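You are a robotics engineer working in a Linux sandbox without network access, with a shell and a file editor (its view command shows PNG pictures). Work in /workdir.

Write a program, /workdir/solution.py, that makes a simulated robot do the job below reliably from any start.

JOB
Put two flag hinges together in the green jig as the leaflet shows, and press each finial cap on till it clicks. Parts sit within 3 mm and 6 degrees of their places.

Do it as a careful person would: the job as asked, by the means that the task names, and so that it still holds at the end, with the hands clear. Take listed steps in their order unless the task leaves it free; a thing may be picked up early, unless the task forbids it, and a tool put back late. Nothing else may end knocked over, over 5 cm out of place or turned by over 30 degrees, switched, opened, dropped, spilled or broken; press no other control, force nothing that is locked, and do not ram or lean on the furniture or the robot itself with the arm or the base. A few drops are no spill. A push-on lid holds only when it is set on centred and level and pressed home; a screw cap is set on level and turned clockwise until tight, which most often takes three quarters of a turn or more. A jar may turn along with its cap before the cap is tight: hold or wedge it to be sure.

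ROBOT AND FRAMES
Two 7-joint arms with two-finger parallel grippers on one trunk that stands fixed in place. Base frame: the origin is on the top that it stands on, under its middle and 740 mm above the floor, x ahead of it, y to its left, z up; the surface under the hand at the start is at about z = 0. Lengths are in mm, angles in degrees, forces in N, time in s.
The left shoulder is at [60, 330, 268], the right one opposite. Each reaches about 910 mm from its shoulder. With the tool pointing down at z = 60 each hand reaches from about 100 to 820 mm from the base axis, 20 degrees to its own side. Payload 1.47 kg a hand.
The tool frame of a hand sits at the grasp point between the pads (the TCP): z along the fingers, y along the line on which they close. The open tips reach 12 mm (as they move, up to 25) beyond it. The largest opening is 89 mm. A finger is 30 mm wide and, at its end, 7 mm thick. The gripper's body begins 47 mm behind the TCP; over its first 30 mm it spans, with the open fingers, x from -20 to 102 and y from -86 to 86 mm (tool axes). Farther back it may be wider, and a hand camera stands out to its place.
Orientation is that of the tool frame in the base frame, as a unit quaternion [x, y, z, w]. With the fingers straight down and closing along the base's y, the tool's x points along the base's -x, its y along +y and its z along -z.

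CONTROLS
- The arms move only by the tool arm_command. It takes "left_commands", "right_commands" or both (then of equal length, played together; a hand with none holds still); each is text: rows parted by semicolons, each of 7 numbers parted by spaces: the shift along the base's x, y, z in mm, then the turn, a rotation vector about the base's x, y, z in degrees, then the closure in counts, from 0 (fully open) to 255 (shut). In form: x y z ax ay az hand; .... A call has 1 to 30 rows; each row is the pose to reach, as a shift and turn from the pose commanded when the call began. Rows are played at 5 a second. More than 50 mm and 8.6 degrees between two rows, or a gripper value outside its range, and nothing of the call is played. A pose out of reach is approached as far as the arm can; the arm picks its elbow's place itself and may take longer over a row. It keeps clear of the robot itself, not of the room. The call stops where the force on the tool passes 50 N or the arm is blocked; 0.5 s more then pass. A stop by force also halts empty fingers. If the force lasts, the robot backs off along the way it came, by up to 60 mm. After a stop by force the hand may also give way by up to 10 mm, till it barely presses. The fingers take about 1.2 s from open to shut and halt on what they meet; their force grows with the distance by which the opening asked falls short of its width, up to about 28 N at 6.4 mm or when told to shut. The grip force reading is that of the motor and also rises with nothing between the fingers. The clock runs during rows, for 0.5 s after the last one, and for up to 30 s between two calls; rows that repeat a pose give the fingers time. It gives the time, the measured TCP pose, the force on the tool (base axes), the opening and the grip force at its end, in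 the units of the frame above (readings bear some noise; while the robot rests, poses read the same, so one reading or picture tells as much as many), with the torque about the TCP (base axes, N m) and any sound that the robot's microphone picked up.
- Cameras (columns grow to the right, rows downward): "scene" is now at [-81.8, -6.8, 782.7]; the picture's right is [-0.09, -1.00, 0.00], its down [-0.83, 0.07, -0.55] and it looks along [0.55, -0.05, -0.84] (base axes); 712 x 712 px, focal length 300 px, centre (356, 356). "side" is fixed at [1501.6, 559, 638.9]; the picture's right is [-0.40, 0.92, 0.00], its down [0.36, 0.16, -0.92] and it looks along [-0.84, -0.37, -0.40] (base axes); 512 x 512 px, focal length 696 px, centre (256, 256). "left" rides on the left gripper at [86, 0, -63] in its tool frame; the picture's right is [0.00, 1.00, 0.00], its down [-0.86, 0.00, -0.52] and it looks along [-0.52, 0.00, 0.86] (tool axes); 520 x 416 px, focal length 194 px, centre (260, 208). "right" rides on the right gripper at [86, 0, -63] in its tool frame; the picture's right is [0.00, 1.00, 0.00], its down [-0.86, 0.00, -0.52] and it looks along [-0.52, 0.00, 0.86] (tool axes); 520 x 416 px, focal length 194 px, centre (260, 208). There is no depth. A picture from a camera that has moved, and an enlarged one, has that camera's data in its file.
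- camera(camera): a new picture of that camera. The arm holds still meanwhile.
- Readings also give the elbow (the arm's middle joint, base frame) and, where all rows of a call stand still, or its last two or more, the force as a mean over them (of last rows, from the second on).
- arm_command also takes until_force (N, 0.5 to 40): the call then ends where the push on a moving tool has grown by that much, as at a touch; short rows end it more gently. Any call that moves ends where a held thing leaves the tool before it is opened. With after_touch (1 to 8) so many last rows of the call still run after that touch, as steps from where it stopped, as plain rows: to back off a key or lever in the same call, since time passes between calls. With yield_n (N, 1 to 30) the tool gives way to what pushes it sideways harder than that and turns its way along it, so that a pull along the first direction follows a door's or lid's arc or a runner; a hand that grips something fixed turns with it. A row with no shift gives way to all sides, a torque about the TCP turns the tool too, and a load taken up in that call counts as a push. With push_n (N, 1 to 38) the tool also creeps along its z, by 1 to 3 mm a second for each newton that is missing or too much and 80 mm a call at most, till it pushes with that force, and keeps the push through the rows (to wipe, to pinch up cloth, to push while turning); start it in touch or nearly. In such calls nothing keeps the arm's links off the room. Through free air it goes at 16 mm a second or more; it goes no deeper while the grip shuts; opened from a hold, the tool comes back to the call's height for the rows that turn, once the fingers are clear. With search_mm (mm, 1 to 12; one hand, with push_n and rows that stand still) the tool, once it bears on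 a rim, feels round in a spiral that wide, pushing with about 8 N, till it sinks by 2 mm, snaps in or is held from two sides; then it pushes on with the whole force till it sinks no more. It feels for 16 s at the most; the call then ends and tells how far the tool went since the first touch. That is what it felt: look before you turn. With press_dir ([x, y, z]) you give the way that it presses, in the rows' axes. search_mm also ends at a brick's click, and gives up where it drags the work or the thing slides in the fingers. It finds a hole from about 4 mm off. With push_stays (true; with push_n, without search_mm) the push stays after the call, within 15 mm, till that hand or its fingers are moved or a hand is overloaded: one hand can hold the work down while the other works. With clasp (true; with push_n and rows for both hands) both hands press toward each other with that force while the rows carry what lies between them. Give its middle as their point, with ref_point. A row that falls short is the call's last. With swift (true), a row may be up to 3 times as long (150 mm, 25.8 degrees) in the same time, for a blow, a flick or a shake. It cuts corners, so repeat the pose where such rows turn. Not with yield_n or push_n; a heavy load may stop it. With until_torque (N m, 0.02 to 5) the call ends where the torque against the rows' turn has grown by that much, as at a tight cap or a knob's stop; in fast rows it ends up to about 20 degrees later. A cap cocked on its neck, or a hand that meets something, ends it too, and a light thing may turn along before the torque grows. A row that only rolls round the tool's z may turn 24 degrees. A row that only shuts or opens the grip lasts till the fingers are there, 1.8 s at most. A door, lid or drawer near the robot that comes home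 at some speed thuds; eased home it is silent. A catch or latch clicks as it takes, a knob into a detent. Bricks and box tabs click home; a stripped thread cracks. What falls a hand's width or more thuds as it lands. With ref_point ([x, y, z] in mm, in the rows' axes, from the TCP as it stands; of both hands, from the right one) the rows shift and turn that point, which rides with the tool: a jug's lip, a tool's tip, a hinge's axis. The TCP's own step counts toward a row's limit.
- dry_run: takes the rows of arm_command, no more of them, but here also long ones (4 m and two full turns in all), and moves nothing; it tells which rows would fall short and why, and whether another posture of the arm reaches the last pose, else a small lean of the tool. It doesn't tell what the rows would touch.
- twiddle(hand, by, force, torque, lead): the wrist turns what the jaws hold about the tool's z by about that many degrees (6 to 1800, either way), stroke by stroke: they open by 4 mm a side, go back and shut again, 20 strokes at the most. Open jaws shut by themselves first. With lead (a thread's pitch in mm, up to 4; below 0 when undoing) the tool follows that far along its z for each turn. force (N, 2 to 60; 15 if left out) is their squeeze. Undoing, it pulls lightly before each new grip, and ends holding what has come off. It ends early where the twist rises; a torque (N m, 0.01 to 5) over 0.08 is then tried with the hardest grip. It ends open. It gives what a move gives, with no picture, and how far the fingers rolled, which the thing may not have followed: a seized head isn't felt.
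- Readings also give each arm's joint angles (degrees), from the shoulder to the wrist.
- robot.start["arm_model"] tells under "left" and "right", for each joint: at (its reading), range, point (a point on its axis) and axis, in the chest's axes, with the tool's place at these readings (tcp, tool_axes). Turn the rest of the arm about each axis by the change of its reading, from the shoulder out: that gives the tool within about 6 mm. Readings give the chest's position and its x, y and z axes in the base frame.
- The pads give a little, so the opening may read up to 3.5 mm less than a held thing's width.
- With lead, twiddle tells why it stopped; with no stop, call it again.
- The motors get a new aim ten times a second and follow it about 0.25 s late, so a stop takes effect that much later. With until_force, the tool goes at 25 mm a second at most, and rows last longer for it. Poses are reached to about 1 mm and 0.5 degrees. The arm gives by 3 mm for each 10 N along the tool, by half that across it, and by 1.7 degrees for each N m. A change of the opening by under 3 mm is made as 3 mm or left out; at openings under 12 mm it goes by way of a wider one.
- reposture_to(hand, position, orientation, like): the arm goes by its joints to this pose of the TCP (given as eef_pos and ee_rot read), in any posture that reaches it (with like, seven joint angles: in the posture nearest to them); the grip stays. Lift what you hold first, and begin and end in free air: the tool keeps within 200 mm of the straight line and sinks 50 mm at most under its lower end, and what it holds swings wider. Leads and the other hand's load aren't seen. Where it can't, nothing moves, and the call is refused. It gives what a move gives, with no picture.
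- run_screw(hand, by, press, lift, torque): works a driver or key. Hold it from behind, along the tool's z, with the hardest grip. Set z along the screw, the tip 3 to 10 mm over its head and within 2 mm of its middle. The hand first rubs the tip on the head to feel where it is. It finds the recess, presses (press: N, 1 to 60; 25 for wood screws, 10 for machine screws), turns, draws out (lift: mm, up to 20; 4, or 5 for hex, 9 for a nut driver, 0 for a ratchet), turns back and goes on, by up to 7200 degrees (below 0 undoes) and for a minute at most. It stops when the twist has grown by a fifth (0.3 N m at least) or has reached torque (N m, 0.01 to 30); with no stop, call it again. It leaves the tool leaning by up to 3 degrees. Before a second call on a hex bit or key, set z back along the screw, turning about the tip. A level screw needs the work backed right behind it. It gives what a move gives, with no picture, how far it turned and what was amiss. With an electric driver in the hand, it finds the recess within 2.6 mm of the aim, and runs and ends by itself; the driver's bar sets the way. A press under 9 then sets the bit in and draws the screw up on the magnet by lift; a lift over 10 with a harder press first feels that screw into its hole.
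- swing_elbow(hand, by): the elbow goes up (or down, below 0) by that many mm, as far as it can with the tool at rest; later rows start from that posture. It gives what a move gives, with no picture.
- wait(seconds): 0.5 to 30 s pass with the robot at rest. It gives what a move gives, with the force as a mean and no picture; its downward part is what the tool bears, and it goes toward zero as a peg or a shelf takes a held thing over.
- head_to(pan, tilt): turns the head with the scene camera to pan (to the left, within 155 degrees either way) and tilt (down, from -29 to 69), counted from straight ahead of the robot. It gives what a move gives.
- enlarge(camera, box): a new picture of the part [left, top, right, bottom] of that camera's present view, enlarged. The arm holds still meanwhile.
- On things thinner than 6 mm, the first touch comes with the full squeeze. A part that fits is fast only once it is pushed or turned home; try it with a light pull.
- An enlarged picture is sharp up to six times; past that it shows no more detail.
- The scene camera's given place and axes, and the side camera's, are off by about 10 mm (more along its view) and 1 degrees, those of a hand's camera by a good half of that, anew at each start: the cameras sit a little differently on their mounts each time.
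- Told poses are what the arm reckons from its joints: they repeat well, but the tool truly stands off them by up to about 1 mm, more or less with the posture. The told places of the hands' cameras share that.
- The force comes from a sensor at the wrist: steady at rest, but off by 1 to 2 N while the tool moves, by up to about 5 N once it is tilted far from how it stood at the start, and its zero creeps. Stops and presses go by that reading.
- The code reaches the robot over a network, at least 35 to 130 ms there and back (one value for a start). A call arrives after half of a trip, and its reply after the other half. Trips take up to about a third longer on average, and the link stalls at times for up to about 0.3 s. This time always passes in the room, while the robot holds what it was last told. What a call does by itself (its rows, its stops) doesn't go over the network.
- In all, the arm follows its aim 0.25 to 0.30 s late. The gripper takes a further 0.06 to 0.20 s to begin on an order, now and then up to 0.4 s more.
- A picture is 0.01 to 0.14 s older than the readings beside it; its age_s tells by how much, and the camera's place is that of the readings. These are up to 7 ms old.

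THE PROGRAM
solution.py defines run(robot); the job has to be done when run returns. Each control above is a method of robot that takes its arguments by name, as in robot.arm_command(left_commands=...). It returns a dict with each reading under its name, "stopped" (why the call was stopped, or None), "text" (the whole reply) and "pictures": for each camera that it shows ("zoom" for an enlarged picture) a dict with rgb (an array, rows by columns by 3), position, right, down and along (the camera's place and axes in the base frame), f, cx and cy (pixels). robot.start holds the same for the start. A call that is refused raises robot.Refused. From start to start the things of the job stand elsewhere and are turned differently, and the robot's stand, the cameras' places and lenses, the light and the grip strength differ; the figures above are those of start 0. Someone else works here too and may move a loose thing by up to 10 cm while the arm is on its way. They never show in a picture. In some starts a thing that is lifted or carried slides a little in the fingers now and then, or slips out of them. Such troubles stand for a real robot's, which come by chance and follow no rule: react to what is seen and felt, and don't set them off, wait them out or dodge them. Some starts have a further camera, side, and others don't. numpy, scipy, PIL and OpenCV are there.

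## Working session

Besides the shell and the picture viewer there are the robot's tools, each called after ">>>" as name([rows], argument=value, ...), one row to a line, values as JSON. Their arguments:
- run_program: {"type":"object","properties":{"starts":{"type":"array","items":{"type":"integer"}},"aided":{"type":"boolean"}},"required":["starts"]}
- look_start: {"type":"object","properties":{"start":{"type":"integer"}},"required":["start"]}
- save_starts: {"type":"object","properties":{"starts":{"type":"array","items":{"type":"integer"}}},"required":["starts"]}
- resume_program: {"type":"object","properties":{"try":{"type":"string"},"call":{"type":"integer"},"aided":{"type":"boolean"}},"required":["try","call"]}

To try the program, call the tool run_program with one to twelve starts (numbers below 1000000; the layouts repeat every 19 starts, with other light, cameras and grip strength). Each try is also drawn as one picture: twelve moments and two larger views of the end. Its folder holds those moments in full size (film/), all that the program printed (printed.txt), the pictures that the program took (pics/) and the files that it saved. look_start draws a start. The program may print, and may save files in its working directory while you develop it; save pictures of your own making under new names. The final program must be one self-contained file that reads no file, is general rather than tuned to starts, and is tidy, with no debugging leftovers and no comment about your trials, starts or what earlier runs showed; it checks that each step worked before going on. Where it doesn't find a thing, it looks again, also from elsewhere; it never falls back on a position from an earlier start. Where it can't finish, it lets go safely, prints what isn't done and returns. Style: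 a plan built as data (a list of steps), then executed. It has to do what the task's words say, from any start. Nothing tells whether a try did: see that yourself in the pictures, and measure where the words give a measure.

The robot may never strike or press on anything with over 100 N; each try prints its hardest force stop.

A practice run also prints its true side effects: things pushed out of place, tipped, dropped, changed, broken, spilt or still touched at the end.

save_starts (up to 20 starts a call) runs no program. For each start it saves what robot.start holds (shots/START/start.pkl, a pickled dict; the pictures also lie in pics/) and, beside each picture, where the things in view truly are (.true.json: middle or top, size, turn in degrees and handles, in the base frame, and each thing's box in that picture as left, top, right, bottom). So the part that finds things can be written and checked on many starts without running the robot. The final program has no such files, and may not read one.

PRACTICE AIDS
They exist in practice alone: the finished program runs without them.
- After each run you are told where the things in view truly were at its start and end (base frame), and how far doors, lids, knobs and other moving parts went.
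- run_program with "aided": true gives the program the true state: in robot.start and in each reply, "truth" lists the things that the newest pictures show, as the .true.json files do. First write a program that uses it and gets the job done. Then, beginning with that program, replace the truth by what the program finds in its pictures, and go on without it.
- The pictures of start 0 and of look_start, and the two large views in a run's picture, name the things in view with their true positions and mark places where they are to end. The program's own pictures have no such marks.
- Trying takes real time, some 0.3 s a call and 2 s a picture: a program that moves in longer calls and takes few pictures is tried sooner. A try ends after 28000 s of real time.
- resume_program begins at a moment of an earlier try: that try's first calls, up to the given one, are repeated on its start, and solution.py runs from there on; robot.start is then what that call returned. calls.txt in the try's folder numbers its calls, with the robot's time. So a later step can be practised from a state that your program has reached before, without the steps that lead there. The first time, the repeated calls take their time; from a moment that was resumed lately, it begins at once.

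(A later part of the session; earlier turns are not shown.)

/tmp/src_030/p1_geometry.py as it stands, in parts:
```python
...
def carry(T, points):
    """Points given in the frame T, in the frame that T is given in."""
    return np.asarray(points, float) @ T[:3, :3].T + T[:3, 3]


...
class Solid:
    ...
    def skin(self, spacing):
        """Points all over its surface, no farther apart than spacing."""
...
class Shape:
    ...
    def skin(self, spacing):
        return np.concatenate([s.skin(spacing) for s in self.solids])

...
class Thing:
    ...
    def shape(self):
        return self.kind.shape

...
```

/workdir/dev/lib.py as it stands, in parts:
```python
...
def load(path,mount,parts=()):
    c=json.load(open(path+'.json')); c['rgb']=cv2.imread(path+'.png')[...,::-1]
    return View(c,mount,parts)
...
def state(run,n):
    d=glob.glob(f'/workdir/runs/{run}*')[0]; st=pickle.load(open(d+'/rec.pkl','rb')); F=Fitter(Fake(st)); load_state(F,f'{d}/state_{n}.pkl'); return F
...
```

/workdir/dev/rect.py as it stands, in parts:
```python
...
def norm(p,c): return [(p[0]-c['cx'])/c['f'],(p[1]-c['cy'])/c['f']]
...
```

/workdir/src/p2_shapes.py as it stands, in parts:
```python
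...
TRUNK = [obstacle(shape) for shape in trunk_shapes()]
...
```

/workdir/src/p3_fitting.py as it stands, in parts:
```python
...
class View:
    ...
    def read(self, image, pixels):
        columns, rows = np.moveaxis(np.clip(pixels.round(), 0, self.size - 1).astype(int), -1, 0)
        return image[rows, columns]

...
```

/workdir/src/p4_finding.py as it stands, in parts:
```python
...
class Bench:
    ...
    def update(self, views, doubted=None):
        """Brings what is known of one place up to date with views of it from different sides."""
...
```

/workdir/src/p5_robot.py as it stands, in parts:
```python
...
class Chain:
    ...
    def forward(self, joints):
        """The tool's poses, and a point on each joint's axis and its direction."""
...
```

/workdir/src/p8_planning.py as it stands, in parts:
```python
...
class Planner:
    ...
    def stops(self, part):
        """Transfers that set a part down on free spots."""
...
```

```bash
cd /workdir && sed -n '70,200p' dev/lib.py; sed -n 1,200p src/p5_robot.py | grep -n "def \|class \|^[A-Z_]* =" ; grep -n "def swing" -A22 src/p5_robot.py; grep -n "def holds" -A8 src/p5_robot.py; grep -n "^TRUNK\|^KEPT_FREE\|^HEAD" -A3 src/*.py
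```

```text
            V[n]=v
        else: rig.readings.update(r)
    return rig,V
def rundir(s): return sorted(glob.glob(f'/workdir/runs/*_start{s}'))[-1]
def calib(V,rig):
    out=[]
    for arm in rig.arms:
        vs=[v for v in V.values() if v.arm is arm and not v.whole][:4]
        for v in vs: v.robot_parts=[]; v.told=arm.camera
        F=[obstacle(FINGER,finger_frames(v.gap)[i%2]) for i,v in enumerate(vs)]
        out.append(fit_mount(vs,F)); arm.F=F
        for v in vs: del V[v.n]
    return np.array(out)
def true_things(V):
    T={}
    for v in V.values():
        for t in v.truth or (): T[(t['name'],*np.round(np.array(t['centre'])/4))]=t
    return list(T.values())
def survey_data(s):
    "calibrated tiles and a bench with the fixtures (cached)"
    rig,V=views_of(glob.glob(f'/workdir/runs/00[89]_start{s}')[0]); TT=true_things(V); f=f'/tmp/sv{s}.pkl'
    FX=(JIG,LEAFLET,PIN_BOARD,LEAF_BOARD); b=Bench()
    W=[v for v in V.values() if v.arm and v.whole]; T=[V[v.n+1] for v in W]
    if not os.path.exists(f):
        calib(V,rig)
        J=b.find_fixture(W,JIG,np.array([250,0]),600); b.things.append(J)
        fit(T,{J:ON_TOP_NEARLY},mounts={a.mount:SWIVEL for a in rig.arms},blurs=(6,5,4,3,3,2,2,1.5,1.5,1,1))
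        for k,nm in zip(FX[1:],('hinge pair','pin board','leaf board')):
            t=[t for t in TT if nm in t['name']][-1]; B=Thing(k,level_poses(np.array([[*t['centre'][:2],t['yaw']]]))[0]); fit(W+T,{B:ON_TOP},b.things); b.things.append(B)
        fit(T,{t:ON_TOP for t in b.tops},mounts={a.mount:SWIVEL for a in rig.arms})
        pickle.dump(([a.mount.error for a in rig.arms],[t.at for t in b.things]),open(f,'wb'))
    E,A=pickle.load(open(f,'rb'))
    for a,e in zip(rig.arms,E): a.mount.error=e
    for v in T: v.__dict__.pop('free',None)
    b.things=[Thing(k,a) for k,a in zip(FX,A)]
    return b,T,[t for t in TT if KN.get(t['name']) in PARTS]
def at_state(run,n,want=None,state_run=None):
    "Fitter in a saved state, and the run's views on its mounts"
    d=f'/workdir/runs/{run}'; rig,V=views_of(d,want); F=Fitter(rig.robot); load_state(F,f'/workdir/runs/{state_run or run}/state_{n}.pkl')
    for a,b in zip(rig.arms,F.rig.arms): a.mount.error=b.mount.error
    return F,V
def draw_strays(v,things,extra=()):
    S=Strays(v,things); im=draw(v,[*things,*extra]); im[S.edges]=(255,255,0); return im
def crop(v,im,p,r,k=1,size=250):
    c=(v.project(np.array(p,float))+.5)*k-.5; z=size/(2*r*v.scale(np.array(p,float))*k)
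    return cv2.warpAffine(im,np.array([[z,0,size/2-z*c[0]],[0,z,size/2-z*c[1]]]),(size,size),flags=cv2.INTER_CUBIC)
def state(run,n):
    d=glob.glob(f'/workdir/runs/{run}*')[0]; st=pickle.load(open(d+'/rec.pkl','rb')); F=Fitter(Fake(st)); load_state(F,f'{d}/state_{n}.pkl'); return F
def loads(run,kinds=None):
    "(n, in-hand view, load, true centre in the tool frame, truth, tool)"
    d=f'/workdir/runs/{run}'; L=[]; f=open(d+'/loads.pkl','rb')
    while True:
        try: L.append(pickle.load(f))
        except EOFError: break
    L=[l for l in L if not kinds or l[1] in kinds]
    F,V=at_state(run,max(int(x.split('_')[-1][:-4]) for x in glob.glob(d+'/state_*')),{l[0] for l in L}); out=[]
    for n,k,at,w in L:
        v=V[n]; t=Thing(ALLK[k],at); c=[x for x in v.truth or () if KN.get(x['name']) is t.kind]
        x=min(c,key=lambda x:np.linalg.norm(x['centre']-carry(v.tool,t.middle)),default=None)
        out.append((n,v.arm.in_hand(v,[obstacle(gripper_shape(round(w))),*(obstacle(FINGER,a) for a in finger_frames(w))]),t,x and carry(inverse(v.tool),x['centre']),x,v.tool))
    return out
def plan_view(F,c,r=200,size=500,extra=()):
    im=np.full((size,size,3),255,np.uint8); k=size/2/r
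    def dots(P,col):
        for p in P: cv2.circle(im,(int(size/2-(p[1]-c[1])*k),int(size/2-(p[0]-c[0])*k)),1,col,-1)
    for t in [*F.mover.shoulders.values(),*TRUNK]: dots(carry(t.at,t.shape.skin(8)),(200,200,200))
    for t in F.bench.things: dots(carry(t.at,t.shape.skin(4)),(0,0,255) if t.kind in PARTS else (0,150,0))
    for P in extra: dots(P,(255,0,0))
    return im
def last(r): return max(int(x.split('_')[-1][:-4]) for x in glob.glob(f'/workdir/runs/{r}/state_*'))
def why(F,part,goal,top=14):
    from collections import Counter
    grips,pick=F.planner.picks(part,goal); M=F.mover; C=Counter()
    for g in grips:
        at=part.at@g.at; cloud=closing_cloud(g.pinch.width,g.opening)
        for arm in F.rig.arms:
            obs=[M.shoulders[arm],*M.obstacles(arm)]; r=[cloud.room(at[None],[o],3)[0] for o in obs]; i=int(np.argmin(r))
            if cloud.room(at[None],[],3)[0]<-.6: w='table'
            elif r[i]<-.6: w=f'{obs[i].kind.name}{i}'
            elif pick(g,arm): w='OK '+arm.side
            elif not any(True for _ in M.postures(arm,at[None],np.zeros(1))): w='no posture'
            else: w='sweep'
            C[(g.pinch.width,w)]+=1
    print(sorted(C.items()))
def texts(run,*N):
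    f=open(f'/workdir/runs/{run}/rec.pkl','rb'); pickle.load(f); n=0
    while n<max(N):
        r=pickle.load(f); n+= not isinstance(r[2],str)
        if n in N and not isinstance(r[2],str):
            h=r[1].get('hand') or ('left' if 'left_commands' in r[1] else 'right')
            print(n,r[0],h,r[2].get(h+'_eef_pos'),r[2].get(h+'_joint angles'),[l for l in r[2]['text'].split('\n') if not l.startswith(('left_','right_','time_s','chest','head pan')) and 'joints allow' not in l])
def timeline(run,name,tol=2.5,lo=0,hi=1e9):
    f=open(f'/workdir/runs/{run}/rec.pkl','rb'); pickle.load(f); n=0; seen=[]
    while n<hi:
        try: r=pickle.load(f)
        except EOFError: break
        if isinstance(r[2],str): continue
        n+=1
        for t in r[2].get('truth') or ():
            if name in t['name'] and all(np.linalg.norm(np.subtract(t['centre'],c))>tol for c in seen):
                seen.append(t['centre'])
                if n>=lo: print(n,r[0][:4],t['centre'],t.get('yaw'),t.get('tilt'),end='; ')
    print()
5:WIDEST = 88.9
6:LINK_RADIUS = 48.0
7:REFUSED = "the robot refused the move"
10:class Trouble(Exception):
14:class Lost(Trouble):
18:def seen_from(picture, at):
22:class Chain:
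25:    def __init__(self, start, side):
37:    def forward(self, joints):
51:    def solve(self, poses, seeds, stiff=2):
74:    def seeds(self, poses, swing=0.0):
80:    def to_wrist(self, joints):
84:    def facing(self, joints):
88:    def spine(self, joints):
102:class Arm:
105:    def __init__(self, rig, side):
114:    def reading(self, name):
118:    def at(self):
122:    def joints(self):
126:    def gap(self):
129:    def spans(self, width):
132:    def holds(self):
135:    def body(self):
145:    def note_aim(self, target, strayed):
149:    def play(self, poses, **options):
161:    def line(self, target, step=25.0, **options):
165:    def bear_on(self, step):
172:    def set_gap(self, gap):
176:    def swing(self, joints, target):
183:    def note_camera(self):
188:    def whole_view(self):
192:    def view(self, point=None, radius=None):
176:    def swing(self, joints, target):
177-        """Goes by the joints to a pose."""
178-        stopped = self.rig.call("reposture_to", hand=self.side, position=target[:3, 3].tolist(), like=joints.tolist(),
179-                                orientation=Rotation.from_matrix(target[:3, :3]).as_quat().tolist())
180-        self.note_aim(target, stopped)
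181-        return stopped
182-
183-    def note_camera(self):
184-        """Notes where the camera is said to ride on the hand; picture and readings agree only while it rests."""
185-        self.rig.call("wait", seconds=1)
186-        self.camera = inverse(self.at) @ self.view().told
187-
188-    def whole_view(self):
189-        """The camera as it stands now, to tell what it would see."""
190-        return View(seen_from(self.first_picture, self.at @ self.camera), self.mount, self.rig.bodies())
191-
192-    def view(self, point=None, radius=None):
193-        """A picture from the hand's camera: all of it, or enlarged to so many mm round a point."""
194-        if point is None:
195-            picture = self.rig.robot.camera(camera=self.side)["pictures"][self.side]
196-        else:
197-            whole = self.whole_view()
198-            half = whole.size / 2 * np.clip(2 * radius * whole.scale(point) / whole.size[1], 1 / 6, 1)
132:    def holds(self):
133-        return self.load is not None and self.gap > max(1.4, 0.4 * self.grip.pinch.width)
134-
135-    def body(self):
136-        """The arm as it stands, from the shoulder out to the fingers."""
137-        spine = self.chain.spine(self.joints[None])[:, 0]
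138-        links = Shape(1).tube(66, -100, 56, at=pose(self.chain.shoulder))
139-        for a, b in zip(spine, spine[1:]):
140-            beyond = 0.6 * LINK_RADIUS * unit(b - a)
src/p2_shapes.py:144:TRUNK = [obstacle(shape) for shape in trunk_shapes()]
src/p2_shapes.py:145:KEPT_FREE = [obstacle(Shape(1).tube(88, 0, 50).tube(80, 50, 100).tube(72, 100, 160).tube(76, 160, 334), shift(60, y))
src/p2_shapes.py-146-             for y in (-330, 330)]              # the robot does not let a hand come nearer to the foot of an arm
src/p2_shapes.py:147:HEAD = obstacle(Shape(1).tube(110, 660, 840), shift(-140, 0))
src/p2_shapes.py-148-
src/p2_shapes.py-149-PIN = Kind("pin", pin_shape(), 2, 111, round=True, rests=(shift(z=55.5), on_side(7.1, 2.3)), leans=(78, 103))
src/p2_shapes.py-150-LEAF = Kind("leaf", leaf_shape(), 4, 40, reversible=True, rests=(shift(z=20), on_side(9) @ turn(Z, 82.3)),
```

```bash
cd /workdir && export OMP_NUM_THREADS=1 && cat > dev/carry_stats.py <<'E'
exec(open('/workdir/dev/lib.py').read())
import re
def carries(d):
    "runs of swings with a load: side, first call, joints of every stop"
    f=open(d+'/rec.pkl','rb'); R=dict(pickle.load(f)); n=0; out=[]; cur=None
    while True:
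        try: name,kw,r=pickle.load(f)
        except EOFError: return out
        if isinstance(r,str): continue
        n+=1
        if name=='reposture_to':
            h=kw['hand']
            if R[h+'_finger_gap']>1.4 and R[h+'_gripper_force']>15:
                if cur is None: cur=dict(side=h,n=n,gap=R[h+'_finger_gap'],stops=[np.array(R[h+'_joint angles'])],t=[R['time_s']]); out.append(cur)
                cur['stops'].append(np.array(r[h+'_joint angles'])); cur['t'].append(r['time_s']); cur['lost']=r[h+'_finger_gap']<1.4 or 'left the tool' in r['text']
        else: cur=None
        if 'time_s' in r and 'left_finger_gap' in r: R.update({k:v for k,v in r.items() if k!='pictures'})
if __name__=='__main__':
  for d in sorted(sum((glob.glob(f'/workdir/runs/{a}*') for a in sys.argv[1:]),[])):
    C=carries(d); pickle.dump(C,open(d+'/carries.pkl','wb')); print(d,len(C))
E
for r in 039 040 041; do for d in runs/${r}_*; do (python3 dev/carry_stats.py $(basename $d) &) ; done; done; sleep 45; ls runs/0{39,40,41}*/carries.pkl | wc -l; nproc
```

```text
/workdir/runs/041_start114 15
/workdir/runs/039_start37 14
/workdir/runs/040_start110 16
/workdir/runs/039_start106 22
/workdir/runs/041_start111 17
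/workdir/runs/040_start113 21
/workdir/runs/041_start112 17
/workdir/runs/041_start115 19
/workdir/runs/040_start108 26
/workdir/runs/040_start109 17
/workdir/runs/039_start105 19
/workdir/runs/040_start107 18
/workdir/runs/041_start37 22
/workdir/runs/041_start116 17
14
1
```

```bash
cd /workdir && export OMP_NUM_THREADS=1 && cat > dev/carry2.py <<'E'
exec(open('/workdir/dev/lib.py').read())
def first_state(d):
    for f in sorted(glob.glob(d+'/state_*.pkl'),key=lambda x:int(x.split('_')[-1][:-4])):
        if pickle.load(open(f,'rb'))['extra']>=2: return int(f.split('_')[-1][:-4])
def hull(F):
    feet=np.concatenate([carry(t.at,t.shape.skin(20)) for t in [*F.bench.things,*TRUNK]])
    return cv2.convexHull(feet[feet[:,2]<3,:2].astype(np.float32))
def beyond(H,P): return np.array([-cv2.pointPolygonTest(H,tuple(map(float,p[:2])),True) for p in P])
def path(arm,stops): return arm.chain.forward(np.concatenate([np.linspace(a,b,15) for a,b in zip(stops,stops[1:])]))[0][:,:3,3]
if __name__=='__main__':
  A=[]
  for f in sorted(glob.glob('/workdir/runs/*/carries.pkl')):
    d=os.path.dirname(f); F=state(os.path.basename(d),first_state(d)); H=hull(F); s=''
    for c in pickle.load(open(f,'rb')):
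        arm={a.side:a for a in F.rig.arms}[c['side']]; P=path(arm,c['stops']); b=beyond(H,P); T=c['t'][-1]-c['t'][0]
        L=np.linalg.norm(np.diff(P,axis=0),axis=1).sum()
        A.append((b.max(),P[:,2].max(),T,L))
        if b.max()>60 or P[:,2].max()>300 or c['lost']: s+=f" [{c['n']}{c['side'][0]} x{len(c['stops'])-1} out {b[0]:.0f}/{b.max():.0f}/{b[-1]:.0f} z{P[:,2].max():.0f} {T:.0f}s{' LOST' if c['lost'] else ''}]"
    print(os.path.basename(d),s)
  A=np.array(A); print(len(A)); print(np.percentile(A,[50,75,90,95,99],axis=0))
E
python3 dev/carry2.py
```

```text
039_start105 
039_start106  [310l x1 out -135/-134/-134 z150 2s LOST] [424r x4 out -10/-6/-82 z320 7s]
039_start37  [230r x4 out -264/127/2 z341 12s]
040_start107  [173r x4 out -198/-198/-256 z454 9s] [379r x2 out -251/-242/-242 z260 3s LOST] [453l x9 out -119/180/-283 z446 23s]
040_start108  [143r x12 out -279/300/8 z501 34s] [198r x9 out -160/-149/-286 z448 16s] [340r x14 out -275/317/-133 z445 30s] [511r x3 out 38/52/-321 z358 8s]
040_start109 
040_start110  [278l x4 out -101/-95/-123 z321 10s]
040_start113  [183r x3 out 24/28/-281 z320 6s] [210r x8 out -265/170/3 z320 20s] [256r x3 out -2/-2/-281 z447 7s] [313l x3 out -7/-6/-280 z329 6s]
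041_start111  [122r x3 out -206/-206/-266 z380 8s]
041_start112 
041_start114 
041_start115 
041_start116  [227l x4 out -178/-156/-239 z413 7s] [252r x6 out -231/12/12 z386 13s] [289r x3 out -229/-229/-273 z466 6s] [329r x6 out -197/-179/-304 z843 11s] [369r x3 out 25/26/-323 z319 8s]
041_start37  [204r x13 out -269/306/-234 z446 28s] [218r x8 out -271/207/2 z234 14s] [265r x2 out -1/1/-129 z323 4s LOST] [339l x1 out 66/66/-298 z199 3s] [393l x4 out -1/2/-279 z353 7s] [484l x3 out -276/13/6 z305 6s]
260
[[-142.16  203.41    3.1   322.24]
 [ -45.16  226.05    5.72  487.03]
 [   7.19  278.69    7.5   691.2 ]
 [  28.51  353.54    9.24  987.74]
 [ 244.99  458.65   24.77 3238.56]]
```

```bash
cd /workdir && export OMP_NUM_THREADS=1 && cat > /tmp/c3.py <<'E'
__name__='x'
exec(open('/workdir/dev/carry2.py').read())
np.set_printoptions(precision=0,suppress=True,linewidth=170)
for run,n in (('040_start107',453),('040_start108',143),('041_start37',204),('041_start37',218),('041_start116',329)):
    d='/workdir/runs/'+run; F=state(run,first_state(d)); H=hull(F)
    c=[c for c in pickle.load(open(d+'/carries.pkl','rb')) if c['n']==n][0]; arm={a.side:a for a in F.rig.arms}[c['side']]
    print(run,n,c['side'],'limits',arm.chain.low,arm.chain.high)
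    for q in c['stops']:
        p=arm.chain.forward(q[None])[0][0][:3,3]; print('  ',q,p,beyond(H,[p]))
E
python3 /tmp/c3.py; grep -B8 -A3 -E "^ *(15[0-9]) " runs/040_start108/out.txt | cut -c1-150 | head -30
```

```text
040_start107 453 left limits [-165. -106. -165.   40. -165.  -85. -161.] [165. 108. 165. 167. 165. 153. 161.]
   [ 29.  70.  79.  74. -61. 122.  12.] [ 271. -111.  115.] [-119.]
   [ 32.  51.  82.  62. -47. 139.   8.] [250. -78. 319.] [-159.]
   [-30.   9.  38.  86. -24. 121. -40.] [431. 394. 376.] [-195.]
   [-90. -34.  -6. 111.  -3. 103. -85.] [ 14. 598. 446.] [180.]
   [ -44.  -35.   -2.  131.    2.   87. -109.] [265. 529. 331.] [2.]
   [   8.  -38.   -3.  152.    4.   70. -131.] [321. 287. 210.] [-238.]
   [ -33.   32.    1.   86.    8.   63. -101.] [591. 630. 144.] [-4.]
   [ -2. -33.   2. 150.   1.  64.  45.] [360. 326. 214.] [-222.]
   [ 48. -19.   3. 143. -32.  72.  94.] [338. 163. 203.] [-291.]
   [ 66. -18.   5. 153. -36.  86. 146.] [258. 203. 175.] [-283.]
040_start108 143 right limits [-165. -106. -165.   40. -165.  -85. -161.] [165. 108. 165. 167. 165. 153. 161.]
   [ 70.  17.   3. 109.  -1.  53.  -2.] [224. 181. 144.] [-279.]
   [  46.    9.    3.  112.   20.   85. -109.] [258.  25. 198.] [-207.]
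   [-24. -13.   0. 112.   9.  94. -98.] [ 402. -440.  334.] [240.]
   [-90. -34.  -6. 111.  -4. 103. -85.] [  14. -598.  446.] [207.]
   [ -30.  -10.   -2.  104.   19.   93. -100.] [ 439. -469.  379.] [287.]
   [  28.   14.    5.   97.   40.   82. -113.] [406.  70. 283.] [-146.]
   [  45.  -30.   -2.  144.   42.   50. -123.] [284.  15. 299.] [-183.]
   [ 65.  19.  -2.  67.   8.  91. -71.] [280. 195. 384.] [-323.]
   [  54.    8.    3.  103.   26.   93. -142.] [195.  80. 266.] [-250.]
   [ 51.  20.  -3.  43.   1. 116. 124.] [388.  47. 501.] [-140.]
   [52.  6. 18. 84.  0. 84. -5.] [242. 168. 398.] [-297.]
   [ 16.  17.  -2. 104. -18.  54.  -5.] [ 625. -237.  187.] [230.]
   [ 30.  13.   1. 127.  -1.  40.   2.] [464. -82.  83.] [8.]
041_start37 204 right limits [-165. -106. -165.   40. -165.  -85. -161.] [165. 108. 165. 167. 165. 153. 161.]
   [60. 56.  3. 50. 12. 80. 68.] [337. 289. 125.] [-269.]
   [57. 22.  4. 74. 13. 90. 69.] [293. 180. 320.] [-313.]
   [-20.  -6.   1.  93.   6.  96.  79.] [ 466. -444.  416.] [267.]
   [-96. -34.  -2. 111.  -1. 103.  90.] [  14. -599.  445.] [207.]
   [-56. -22.  -0. 109.  -1.  93.  90.] [ 255. -624.  407.] [288.]
   [-14. -10.   1. 107.  -1.  83.  89.] [ 474. -429.  353.] [259.]
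   [  7.   2.  23. 105.  -2.  73.  89.] [487. -91. 285.] [-5.]
   [ 68.  14.   5. 103.  -1.  63.  89.] [225. 181. 205.] [-280.]
   [ 67.  16.   5. 106.  -2.  58.  88.] [224. 182. 171.] [-279.]
   [ 59. -18.   2. 140.   1.  58.  58.] [237.  -9. 201.] [-218.]
   [ 36.  36.  41.  87.  -2.  55. 115.] [253. 287. 199.] [-295.]
   [ 36.  41.  43.  86.  -8.  52. 119.] [238. 304. 166.] [-273.]
   [ 37.  41.  38.  88. -17.  36. 133.] [314. 324. 158.] [-256.]
   [ 27.  68.  76.  61. -54.  74. 113.] [362. 315. 176.] [-234.]
041_start37 218 right limits [-165. -106. -165.   40. -165.  -85. -161.] [165. 108. 165. 167. 165. 153. 161.]
   [ 33.  64.  77.  65. -48.  81. 124.] [242. 314. 201.] [-271.]
   [ 27.  68.  76.  60. -53.  74. 113.] [362. 315. 176.] [-234.]
   [ 37.  41.  38.  88. -17.  36. 133.] [314. 324. 158.] [-256.]
   [ 35.  42.  46.  86. -11.  52. 121.] [238. 303. 166.] [-274.]
   [ 34.  36.  43.  87.  -4.  55. 116.] [252. 287. 198.] [-295.]
   [ 55. -18.   6. 140.   2.  58.  57.] [238.  -9. 201.] [-218.]
   [ 11.  -4.   0. 125.  -0.  86.  45.] [ 371. -268.  197.] [69.]
   [-35.  10.  -3. 111.  -3. 114.  32.] [ 271. -509.  234.] [204.]
   [ 22.  14.   0. 124.  19.  49.  54.] [ 466. -115.   84.] [2.]
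041_start116 329 right limits [-165. -106. -165.   40. -165.  -85. -161.] [165. 108. 165. 167. 165. 153. 161.]
   [  33.   -5.   44.  148. -140.   11.  152.] [142.  91. 108.] [-197.]
   [  -7.  -48.   37.  108. -127.  -72.  145.] [133.  43. 461.] [-188.]
   [ 11. -31.  27.  99. -88. -39. 141.] [148. 137. 726.] [-203.]
   [ 20. -23.  23.  94. -68. -23. 140.] [224. 125. 820.] [-279.]
   [ 28. -14.  18.  90. -46.  -8. 136.] [328. 117. 840.] [-273.]
   [ 62.  18.   0.  72.  34.  58. 127.] [290. 316. 460.] [-304.]
   [ 65.  28.   2. 100.  62.  29.  91.] [290. 316. 181.] [-304.]
thrust ring [318.7 -64.1   4. ] tilt 0 s8.8 | off [ 0.7 -0.1 -0. ] tilt 0
cap [ 339.7 -150.     8.7] tilt 90 s9.4 | off [-0.3  0.  -0.3] tilt 91
thrust ring [223.1 181.   21. ] tilt 0 s5.2 | off [ 0.1 -0.  -0. ] tilt 1
   127 transfer right thrust ring [223.1 181.   21. ] tilt 0 s5.2 w 22 33 hold [ 0.   0.  21.3] tilts 0 0 cost 12.2 to [464. -81.   4.] cpu 129
   134 sight [-0.6 -0.8 -0. ] [-0.  0. -0.] 0.71
   136 sight [-0.3  0.2  0. ] [-0.  0. -0.] 0.74
   138 at grip [ 0.5 -0.4 -0.1  0.2 -0.1  0. ]
   139 skim True -0.336236567835833 [-0.2 -0.4  0.3]
   155 load [ 0.2 -0.   0.3] [ 0.2 -0.6 -0.2] 0.71 gap 22.0
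   157 lowered -0.4 of 0
== 159 put the pin of hinge 1 in its place 369.3
   159 transfer right pin [103.1  28.   59.5] tilt 0 s0.0 w 10 21 hold [12.6  0.  37.4] tilts -23 -23 cost 8.0 to [226. 318.  64.] cpu 142
   162 sight [-1.5  0.2 -0. ] [-0. -0. -0.] 0.74
   164 sight [-5.8 -1.  -0. ] [-0.  0. -0.] 0.76
   166 at grip [ 0.8 -0.7 -0.6  0.  -0.2 -0.2]
```

```bash
cd /workdir && python3 - <<'E'
import glob,re,collections
S=collections.defaultdict(lambda:[0,0,[]])
for f in sorted(glob.glob('/workdir/runs/0[2-4]*/out.txt')):
    cur=None
    for l in open(f):
        m=re.search(r'(\d+) transfer (\w+) ([a-z ]+) \[.*? tilt (\d+) .* w (\d+) ',l)
        if m: cur=(m[3],int(m[5]),'lying' if 45<int(m[4])<135 else 'up'); S[cur][0]+=1; n=m[1]
        elif cur and 'TROUBLE' in l and ('slipped' in l or 'left the tool' in l): S[cur][1]+=1; S[cur][2].append(f.split('/')[-2].replace('_start',':')+'@'+n); cur=None
for k,v in sorted(S.items()): print(k,v[0],v[1],' '.join(v[2][-9:]))
E
```

```text
('cap', 18, 'lying') 152 14 031:81@547 031:81@586 031:81@607 032:85@274 032:85@293 032:86@427 040:107@369 041:111@343 041:37@456
('cap', 18, 'up') 5 0 
('cap', 28, 'lying') 18 1 039:106@451
('leaf', 3, 'up') 220 12 030:63@242 030:63@258 030:70@219 031:75@440 031:81@323 032:86@218 032:86@238 032:87@191 032:94@821
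('leaf', 18, 'up') 24 0 
('leaf', 40, 'lying') 7 2 031:81@414 039:106@281
('pin', 10, 'lying') 11 0 
('pin', 10, 'up') 123 7 026:8@99 030:74@101 031:75@104 031:85@63 031:85@106 032:86@155 039:37@96
('thrust ring', 22, 'lying') 3 0 
('thrust ring', 22, 'up') 122 2 032:87@283 041:37@253
('washer', 22, 'lying') 3 0 
('washer', 22, 'up') 89 1 030:74@294
```

```bash
cd /workdir && cat dev/sub.py; sed -n 186,264p src/p4_finding.py; grep -n "check_hold" src/*.py dev/*.py | cut -c1-110
```

```text
def sub(path,a,b,n=1):
    if '/' not in path:
        import glob; path=glob.glob(f'/workdir/src/{path}*')[0]
    s=open(path).read(); assert s.count(a)>=1,(path,a); open(path,'w').write(s.replace(a,b,n))
def cut(path,a,b,new):
    import glob; path=glob.glob(f'/workdir/src/{path}*')[0]
    s=open(path).read(); i=s.index(a); j=s.index(b,i+1) if b else len(s); open(path,'w').write(s[:i]+new+s[j:])

def is_leaning(part):
    return angle_between(up_at_rest(part.placed(squared_up(part, 0))), Z) > 3


class Bench:
    """What is known of the things on the table."""

    def __init__(self):
        self.things = []
        self.mounted = {}       # seat -> the part that sits there
        self.suspects = []      # what looked somewhat like a part

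    def all(self, *kinds):
        return [thing for thing in self.things if thing.kind in kinds]

    def loose(self, *kinds):
        return [part for part in self.all(*kinds) if part not in self.mounted.values()]

    def besides(self, thing):
        return [other for other in self.things if other is not thing]

    def missing(self, kinds):
        return [kind for kind in kinds if len(self.all(kind)) < kind.count]

    @property
    def jig(self):
        return self.all(JIG)[0]

    def depth_on_pin(self, part):
        """How far down a pin in the jig a part is; 0 if it is on none."""
        for pin in self.mounted.values():
            if pin.kind is PIN and np.linalg.norm((part.at - pin.at)[:2, 3]) < 9:
                return max(PIN_TIP - part.lowest, 0)
        return 0

    def is_hemmed_in(self, part):
        """Whether something that stands higher than a part's underside is close beside it."""
        points = carry(part.at, part.shape.skin(8))[:, None] + grid((-12, 0, 12), (-12, 0, 12), (3,))
        return clearance(points, self.besides(part), 1).min() < 0

    def on_jig(self):
        """The loose parts that lie on the jig, or reach over it."""
        def reach(part):
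            return -self.jig.clearance(carry(part.at, part.shape.skin(8)) * [1, 1, 0] + JIG_TOP / 2 * Z).min()

        return [part for part in self.loose(*PARTS) if reach(part) > 7 and not self.depth_on_pin(part)]

    @contextmanager
    def supposing(self, without=(), also=()):
        """For a while, the bench as it would be without some things and with some others."""
        things = self.things
        self.things = [thing for thing in things if thing not in without] + list(also)
        try:
            yield
        finally:
            self.things = things

    def find_fixture(self, views, kind, middle, reach):
        """The fixture of this kind that the views bear out best, apart from those that are known; or None."""
        found = []
        for guess in locate(views, kind, middle, reach):
            fit(views, {guess: ON_TOP}, self.things, blurs=(6, 5, 4, 3, 2, 1.5, 1))
            foot = carry(guess.at, guess.shape.skin(20)) * [1, 1, 0] + Z
            guess.score = agreement(views, guess, self.things) * np.clip(guess.score / 0.5, 0, 1)
            if guess.score > FIXTURE_SEEN and (clearance(foot, self.all(*FIXTURES), 1) < 0).mean() < 0.03:
                found.append(guess)
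        return max(found, key=lambda guess: guess.score, default=None)

    def identify(self, views, board):
        """Tells from its pegs and holes which board this is, and which way round."""
        guesses = [Thing(kind, board.at @ turn(Z, spin)) for kind in BOARDS for spin in (0, 180)]
        with self.supposing(without=[board]):
            for guess in guesses:
                fit(views, {guess: ON_TOP}, self.things, blurs=(6, 4, 3, 2, 1.5, 1))
                guess.score = agreement(views, guess, self.things)
        best = max(guesses, key=lambda guess: guess.score)
        board.kind, board.at = best.kind, best.at

src/p9_handling.py:148:        self.check_hold(arm)
src/p9_handling.py:153:    def check_hold(arm):
src/p9_handling.py:159:        self.check_hold(arm)
src/p9_handling.py:226:        self.check_hold(arm)
src/p9_handling.py:293:            self.check_hold(arm)
dev/final_v1.py:2246:        self.check_hold(arm)
dev/final_v1.py:2249:    def check_hold(arm):
dev/final_v1.py:2255:        self.check_hold(arm)
dev/final_v1.py:2317:        self.check_hold(arm)
dev/final_v2.py:2255:        self.check_hold(arm)
dev/final_v2.py:2258:    def check_hold(arm):
dev/final_v2.py:2264:        self.check_hold(arm)
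dev/final_v2.py:2326:        self.check_hold(arm)
dev/final_v3.py:2314:        self.check_hold(arm)
dev/final_v3.py:2319:    def check_hold(arm):
dev/final_v3.py:2325:        self.check_hold(arm)
dev/final_v3.py:2387:        self.check_hold(arm)
dev/final_v3.py:2453:            self.check_hold(arm)
```

```bash
cd /workdir && grep -hE "transfer .* leaf .* tilt ([4-9][0-9]|1[0-3][0-9]) " runs/*/out.txt | wc -l; grep -E -A9 "transfer .* leaf .* tilt ([4-9][0-9]|1[0-3][0-9]) " runs/*/out.txt | grep -E "transfer .* tilt ([4-9][0-9]|1[0-3][0-9]) |TROUBLE|load|SLID" | sed 's/  */ /g; s/runs\///; s/\/out.txt//; s/_start/:/' | cut -c1-150 | tail -40
```

```text
52
031:81- 429 TROUBLE the left arm stopped on its way: stopped (left hand): the held thing left the tool; the commanded pose is now the measured one
031:81: 442 transfer left leaf [ 54. -124.4 17.8] tilt 90 s16.0 w 40 51 hold [ 7. 0. 25.2] tilts -0 -0 cost 52.4 to [166. 100. 9.] cpu 847
031:81- 458 load [-0.6 0.2 0.9] [ 0.2 -1.1 0.4] 0.94 gap 40.0
031:81: 462 transfer right leaf [166.1 123.3 5.8] tilt 90 s0.0 w 64.8 75.8 hold [ 4.2 -23.4 18. ] tilts -30 60 cost 33.1 to [ 610. -342. 20.] cpu 853
031:81- 486 load [ 0.7 -0.1 0.6] [ 0.2 -0.3 -0.5] 0.84 gap 64.7
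032:80: 311 transfer right leaf [255. -78.5 12.6] tilt 89 s13.4 w 64.8 75.8 hold [ 5. 23.4 20.4] tilts -39 53 cost 32.6 to [401. -90. 20.] cpu 384
032:80- 323 load [ 0.3 -0.2 0.3] [-0.3 -0.5 0.2] 0.68 gap 65.1
032:84: 261 transfer left leaf [657.3 134. 5.8] tilt 90 s14.0 w 64.8 75.8 hold [ -4.1 -23.4 22.9] tilts 53 -38 cost 28.7 to [475. 205. 20.] cpu 146
032:84- 276 SLID [-0.8 0.1 1.2] [-0.3 -3.3 -0.8] 0.79 gap 64.7
032:84- 278 load [ 0. -0.1 0. ] [-0.2 0.2 -0.1] 0.77 gap 64.7
032:87: 300 transfer left leaf [169.6 62.4 5.8] tilt 90 s15.4 w 64.8 75.8 hold [ -4.1 -23.4 22.9] tilts 53 -38 cost 30.9 to [312. 81. 20.] cpu 393
032:87- 319 TROUBLE the left arm stopped on its way: stopped (left hand): the held thing left the tool; the commanded pose is now the measured one
032:87: 332 transfer left leaf [431.6 50.3 5.8] tilt 90 s15.6 w 64.8 75.8 hold [-9.1 23.4 16.4] tilts 53 -38 cost 29.0 to [359. 81. 20.] cpu 472
032:87- 346 SLID [-1.3 0.1 1.4] [0.6 1.7 0.2] 0.79 gap 64.8
032:87- 346 TROUBLE the leaf has slid too far in the fingers
032:87- 348 load [ 0. -0. 0.] [-0.3 -0.1 0.2] 0.81 gap 64.8
032:87: 373 transfer left leaf [ 300.7 -167.2 5.8] tilt 90 s14.5 w 40 51 hold [-1. 0. 28.2] tilts -0 -0 cost 39.1 to [336. 105. 9.] cpu 539
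032:87- 386 load [-0.5 0. 1.5] [ 0.2 -0.8 0.1] 0.82 gap 40.0
032:87: 390 transfer left leaf [335.7 81.4 5.8] tilt 90 s0.0 w 64.8 75.8 hold [ -4.1 -23.4 22.9] tilts 53 -38 cost 37.2 to [312. 81. 20.] cpu 541
032:87- 405 SLID [-0.6 -0.3 2.5] [-0.2 0.4 -0.6] 0.85 gap 64.8
032:87- 407 load [0. 0. 0.] [ 0. -0. -0.1] 0.82 gap 64.8
032:94: 831 transfer right leaf [ 608.3 -481.7 5.8] tilt 90 s4.7 w 64.8 75.8 hold [ -4.1 -23.4 22.9] tilts 53 -38 cost 38.2 to [ 488. -139. 20.] cpu 2
032:94- 837 TROUBLE the leaf is not seen where it was
039:106: 281 transfer left leaf [ 301. -166.4 5.8] tilt 90 s14.1 w 40 51 hold [-1. 0. 28.2] tilts -0 -0 cost 41.2 to [334. 104. 9.] cpu 539
039:106- 294 load [-0.1 0.1 -0.1] [ 0. -0.9 0.2] 0.84 gap 40.0
039:106: 298 transfer left leaf [334. 80.8 5.8] tilt 90 s0.0 w 64.8 75.8 hold [ -4.1 -23.4 22.9] tilts 53 -38 cost 29.3 to [310. 81. 20.] cpu 542
039:106- 310 TROUBLE the left arm stopped on its way: stopped (left hand): the held thing left the tool; the commanded pose is now the measured one
039:106: 324 transfer right leaf [276.2 71.8 5.8] tilt 90 s13.0 w 64.8 75.8 hold [ -4.1 -23.4 22.9] tilts 53 -38 cost 33.1 to [334. 57. 20.] cpu 568
039:106- 333 TROUBLE the leaf is not seen where it was
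039:106: 338 transfer right leaf [272.9 67.9 5.8] tilt 90 s8.6 w 64.8 75.8 hold [ -4.1 -23.4 22.9] tilts 53 -38 cost 29.3 to [334. 57. 20.] cpu 580
039:106- 353 SLID [-0.9 -0.3 -0. ] [-0. -5.2 -1.1] 0.68 gap 64.6
039:106- 355 load [-0.1 0.3 -0.1] [ 0. 0.3 -0.1] 0.73 gap 64.6
040:109: 285 transfer left leaf [280.9 720.9 5.8] tilt 90 s13.8 w 64.8 75.8 hold [ 4.2 23.4 18. ] tilts -30 60 cost 31.2 to [403. 600. 20.] cpu 216
040:109- 300 load [ 0.5 -0.2 0.5] [-0.1 0.1 0.2] 0.74 gap 64.8
040:110: 263 transfer left leaf [337.4 457. 5.8] tilt 90 s13.4 w 64.8 69.8 hold [-9.1 23.4 16.4] tilts 53 -38 cost 39.8 to [ 329. -137. 20.] cpu 305
040:110- 282 load [1.2 0.1 1.6] [-0.3 0.1 0.5] 0.68 gap 64.9
041:111: 240 transfer left leaf [651.3 501. 5.8] tilt 90 s13.1 w 64.8 75.8 hold [-4.1 23.4 22.9] tilts 53 -38 cost 30.0 to [319. 514. 20.] cpu 212
041:111- 255 load [-0.7 -0.1 -0.7] [-0.1 -0.4 -0.3] 0.73 gap 64.9
041:112: 240 transfer right leaf [212.2 107.6 5.8] tilt 90 s13.4 w 64.8 75.8 hold [-9.1 23.4 16.4] tilts 53 -38 cost 41.6 to [102. 128. 20.] cpu 196
041:112- 256 load [-0.5 0. 1.2] [0.2 0.2 0.3] 0.85 gap 64.8
```

```bash
cd /workdir && python3 - <<'E'
import glob,re,collections
S=collections.defaultdict(lambda:[0,0,[]])
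for f in sorted(glob.glob('/workdir/runs/0[1-4]*/out.txt')):
    cur=None
    for l in open(f):
        m=re.search(r'(\d+) transfer (\w+) ([a-z ]+) \[.*? tilt (\d+) .* w ([\d.]+) ',l)
        if m:
            cur=(m[3],m[5],'lying' if 45<int(m[4])<135 else 'up'); S[cur][0]+=1; n=m[1]
        elif cur and 'TROUBLE' in l and ('slipped' in l or 'left the tool' in l): S[cur][1]+=1; S[cur][2].append(f.split('/')[-2].replace('_start',':')+'@'+n); cur=None
for k,v in sorted(S.items()):
    if k[0]=='leaf': print(k,v[0],v[1],' '.join(v[2][-9:]))
E
grep -E "^(30[3-9]|310) " runs/039_start106/cmds.txt | cut -c1-200; grep -E "^(31[0-9]) " runs/032_start87/cmds.txt | cut -c1-200
```

```text
('leaf', '18', 'up') 24 0 
('leaf', '3', 'up') 226 12 030:63@242 030:63@258 030:70@219 031:75@440 031:81@323 032:86@218 032:86@238 032:87@191 032:94@821
('leaf', '40', 'lying') 7 1 031:81@414
('leaf', '64.8', 'lying') 45 2 032:87@300 039:106@298
('leaf', '64.8', 'up') 16 0 
303 enlarge {'camera': 'left', 'box': [187, 165, 332, 281]}
304 915.8 arm_ l 7  27.70 1.23 -21.28 0.00 0.00 -0.03 38 {'until_force': 5.0} -> [314.8, 79.2, 27.8] F [1.6, 0.5, -0.1] gap 75.5 0.0   
305 917.2 arm_ l 4  3.97 0.14 -3.04 0.00 0.00 0.00 38 {'until_force': 5.0} -> [318.9, 79.8, 24.9] F [1.7, 0.7, 0.5] gap 75.5 0.0   
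306 918.4 arm_ l 7  0.00 0.00 -5.31 0.00 0.00 0.00 38 {'until_force': 3} -> [318.9, 79.7, 24.2] F [1.6, 0.6, 0.2] gap 75.5 0.0  STOP stopped in row 3 (left hand): the force on the tool changed by as m
307 919.2 arm_ l 1 -0.87 -0.05 1.51 -0.22 -0.14 0.15 38  -> [317.2, 79.4, 25.4] F [1.6, 0.5, 0.1] gap 75.5 0.0   
308 920.9 arm_ l 1 0.00 0.00 0.00 0.00 0.00 0.00 255  -> [317.1, 79.6, 25.6] F [1.5, 0.0, -0.1] gap 64.6 27.1   
309 923.1 arm_ l 8  -63.18 -2.00 67.99 -0.00 -0.00 0.07 255  -> [253.9, 78.3, 93.5] F [1.7, 0.3, -1.0] gap 64.6 27.7   
310 924.7 repo l 1   -> [254.7, 78.0, 150.1] F [1.7, 0.6, -0.1] gap 36.8 1.8 dq 2 STOP heard: thud stopped (left hand): the held thing left the tool; the commanded pose is now the measured one
310 enlarge {'camera': 'left', 'box': [200, 145, 327, 246]}
311 806.4 arm_ l 3  -2.19 45.92 -36.49 -0.00 0.00 0.28 38 {'until_force': 5.0} -> [173.1, 13.8, 49.1] F [-0.4, 0.3, 0.5] gap 76.0 0.1   
312 enlarge {'camera': 'left', 'box': [178, 162, 350, 300]}
313 808.8 arm_ l 8  -1.83 28.12 -21.28 -0.00 0.00 -0.06 38 {'until_force': 5.0} -> [171.3, 42.0, 27.8] F [-0.5, 0.3, 0.8] gap 76.0 0.0   
314 810.2 arm_ l 4  -0.29 3.96 -3.04 0.00 0.00 0.00 38 {'until_force': 5.0} -> [171.0, 46.1, 24.3] F [0.0, 0.6, 0.9] gap 76.0 0.3   
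315 811.4 arm_ l 7  0.00 0.00 -5.31 0.00 0.00 0.00 38 {'until_force': 3} -> [170.7, 45.9, 24.2] F [-0.3, 0.2, 1.3] gap 76.0 0.2  STOP stopped in row 3 (left hand): the force on the tool changed by as 
316 812.2 arm_ l 1 1.43 -0.31 1.51 0.16 0.05 0.31 38  -> [173.0, 45.2, 25.4] F [-0.7, 0.2, 0.4] gap 76.0 0.1   
317 814.1 arm_ l 1 0.00 0.00 0.00 0.00 0.00 0.00 255  -> [172.9, 45.5, 25.9] F [-0.8, 0.5, 1.1] gap 64.8 27.4   
318 816.3 arm_ l 8  3.22 -62.15 67.99 0.00 -0.00 -0.22 255  -> [175.6, -16.1, 93.3] F [-0.2, 0.2, -0.3] gap 64.8 27.7   
319 819.8 repo l 1   -> [329.4, 124.4, 150.2] F [0.0, 0.3, 0.1] gap 27.2 1.7 dq 1 STOP heard: thud stopped (left hand): the held thing left the tool; the commanded pose is now the measured one
```

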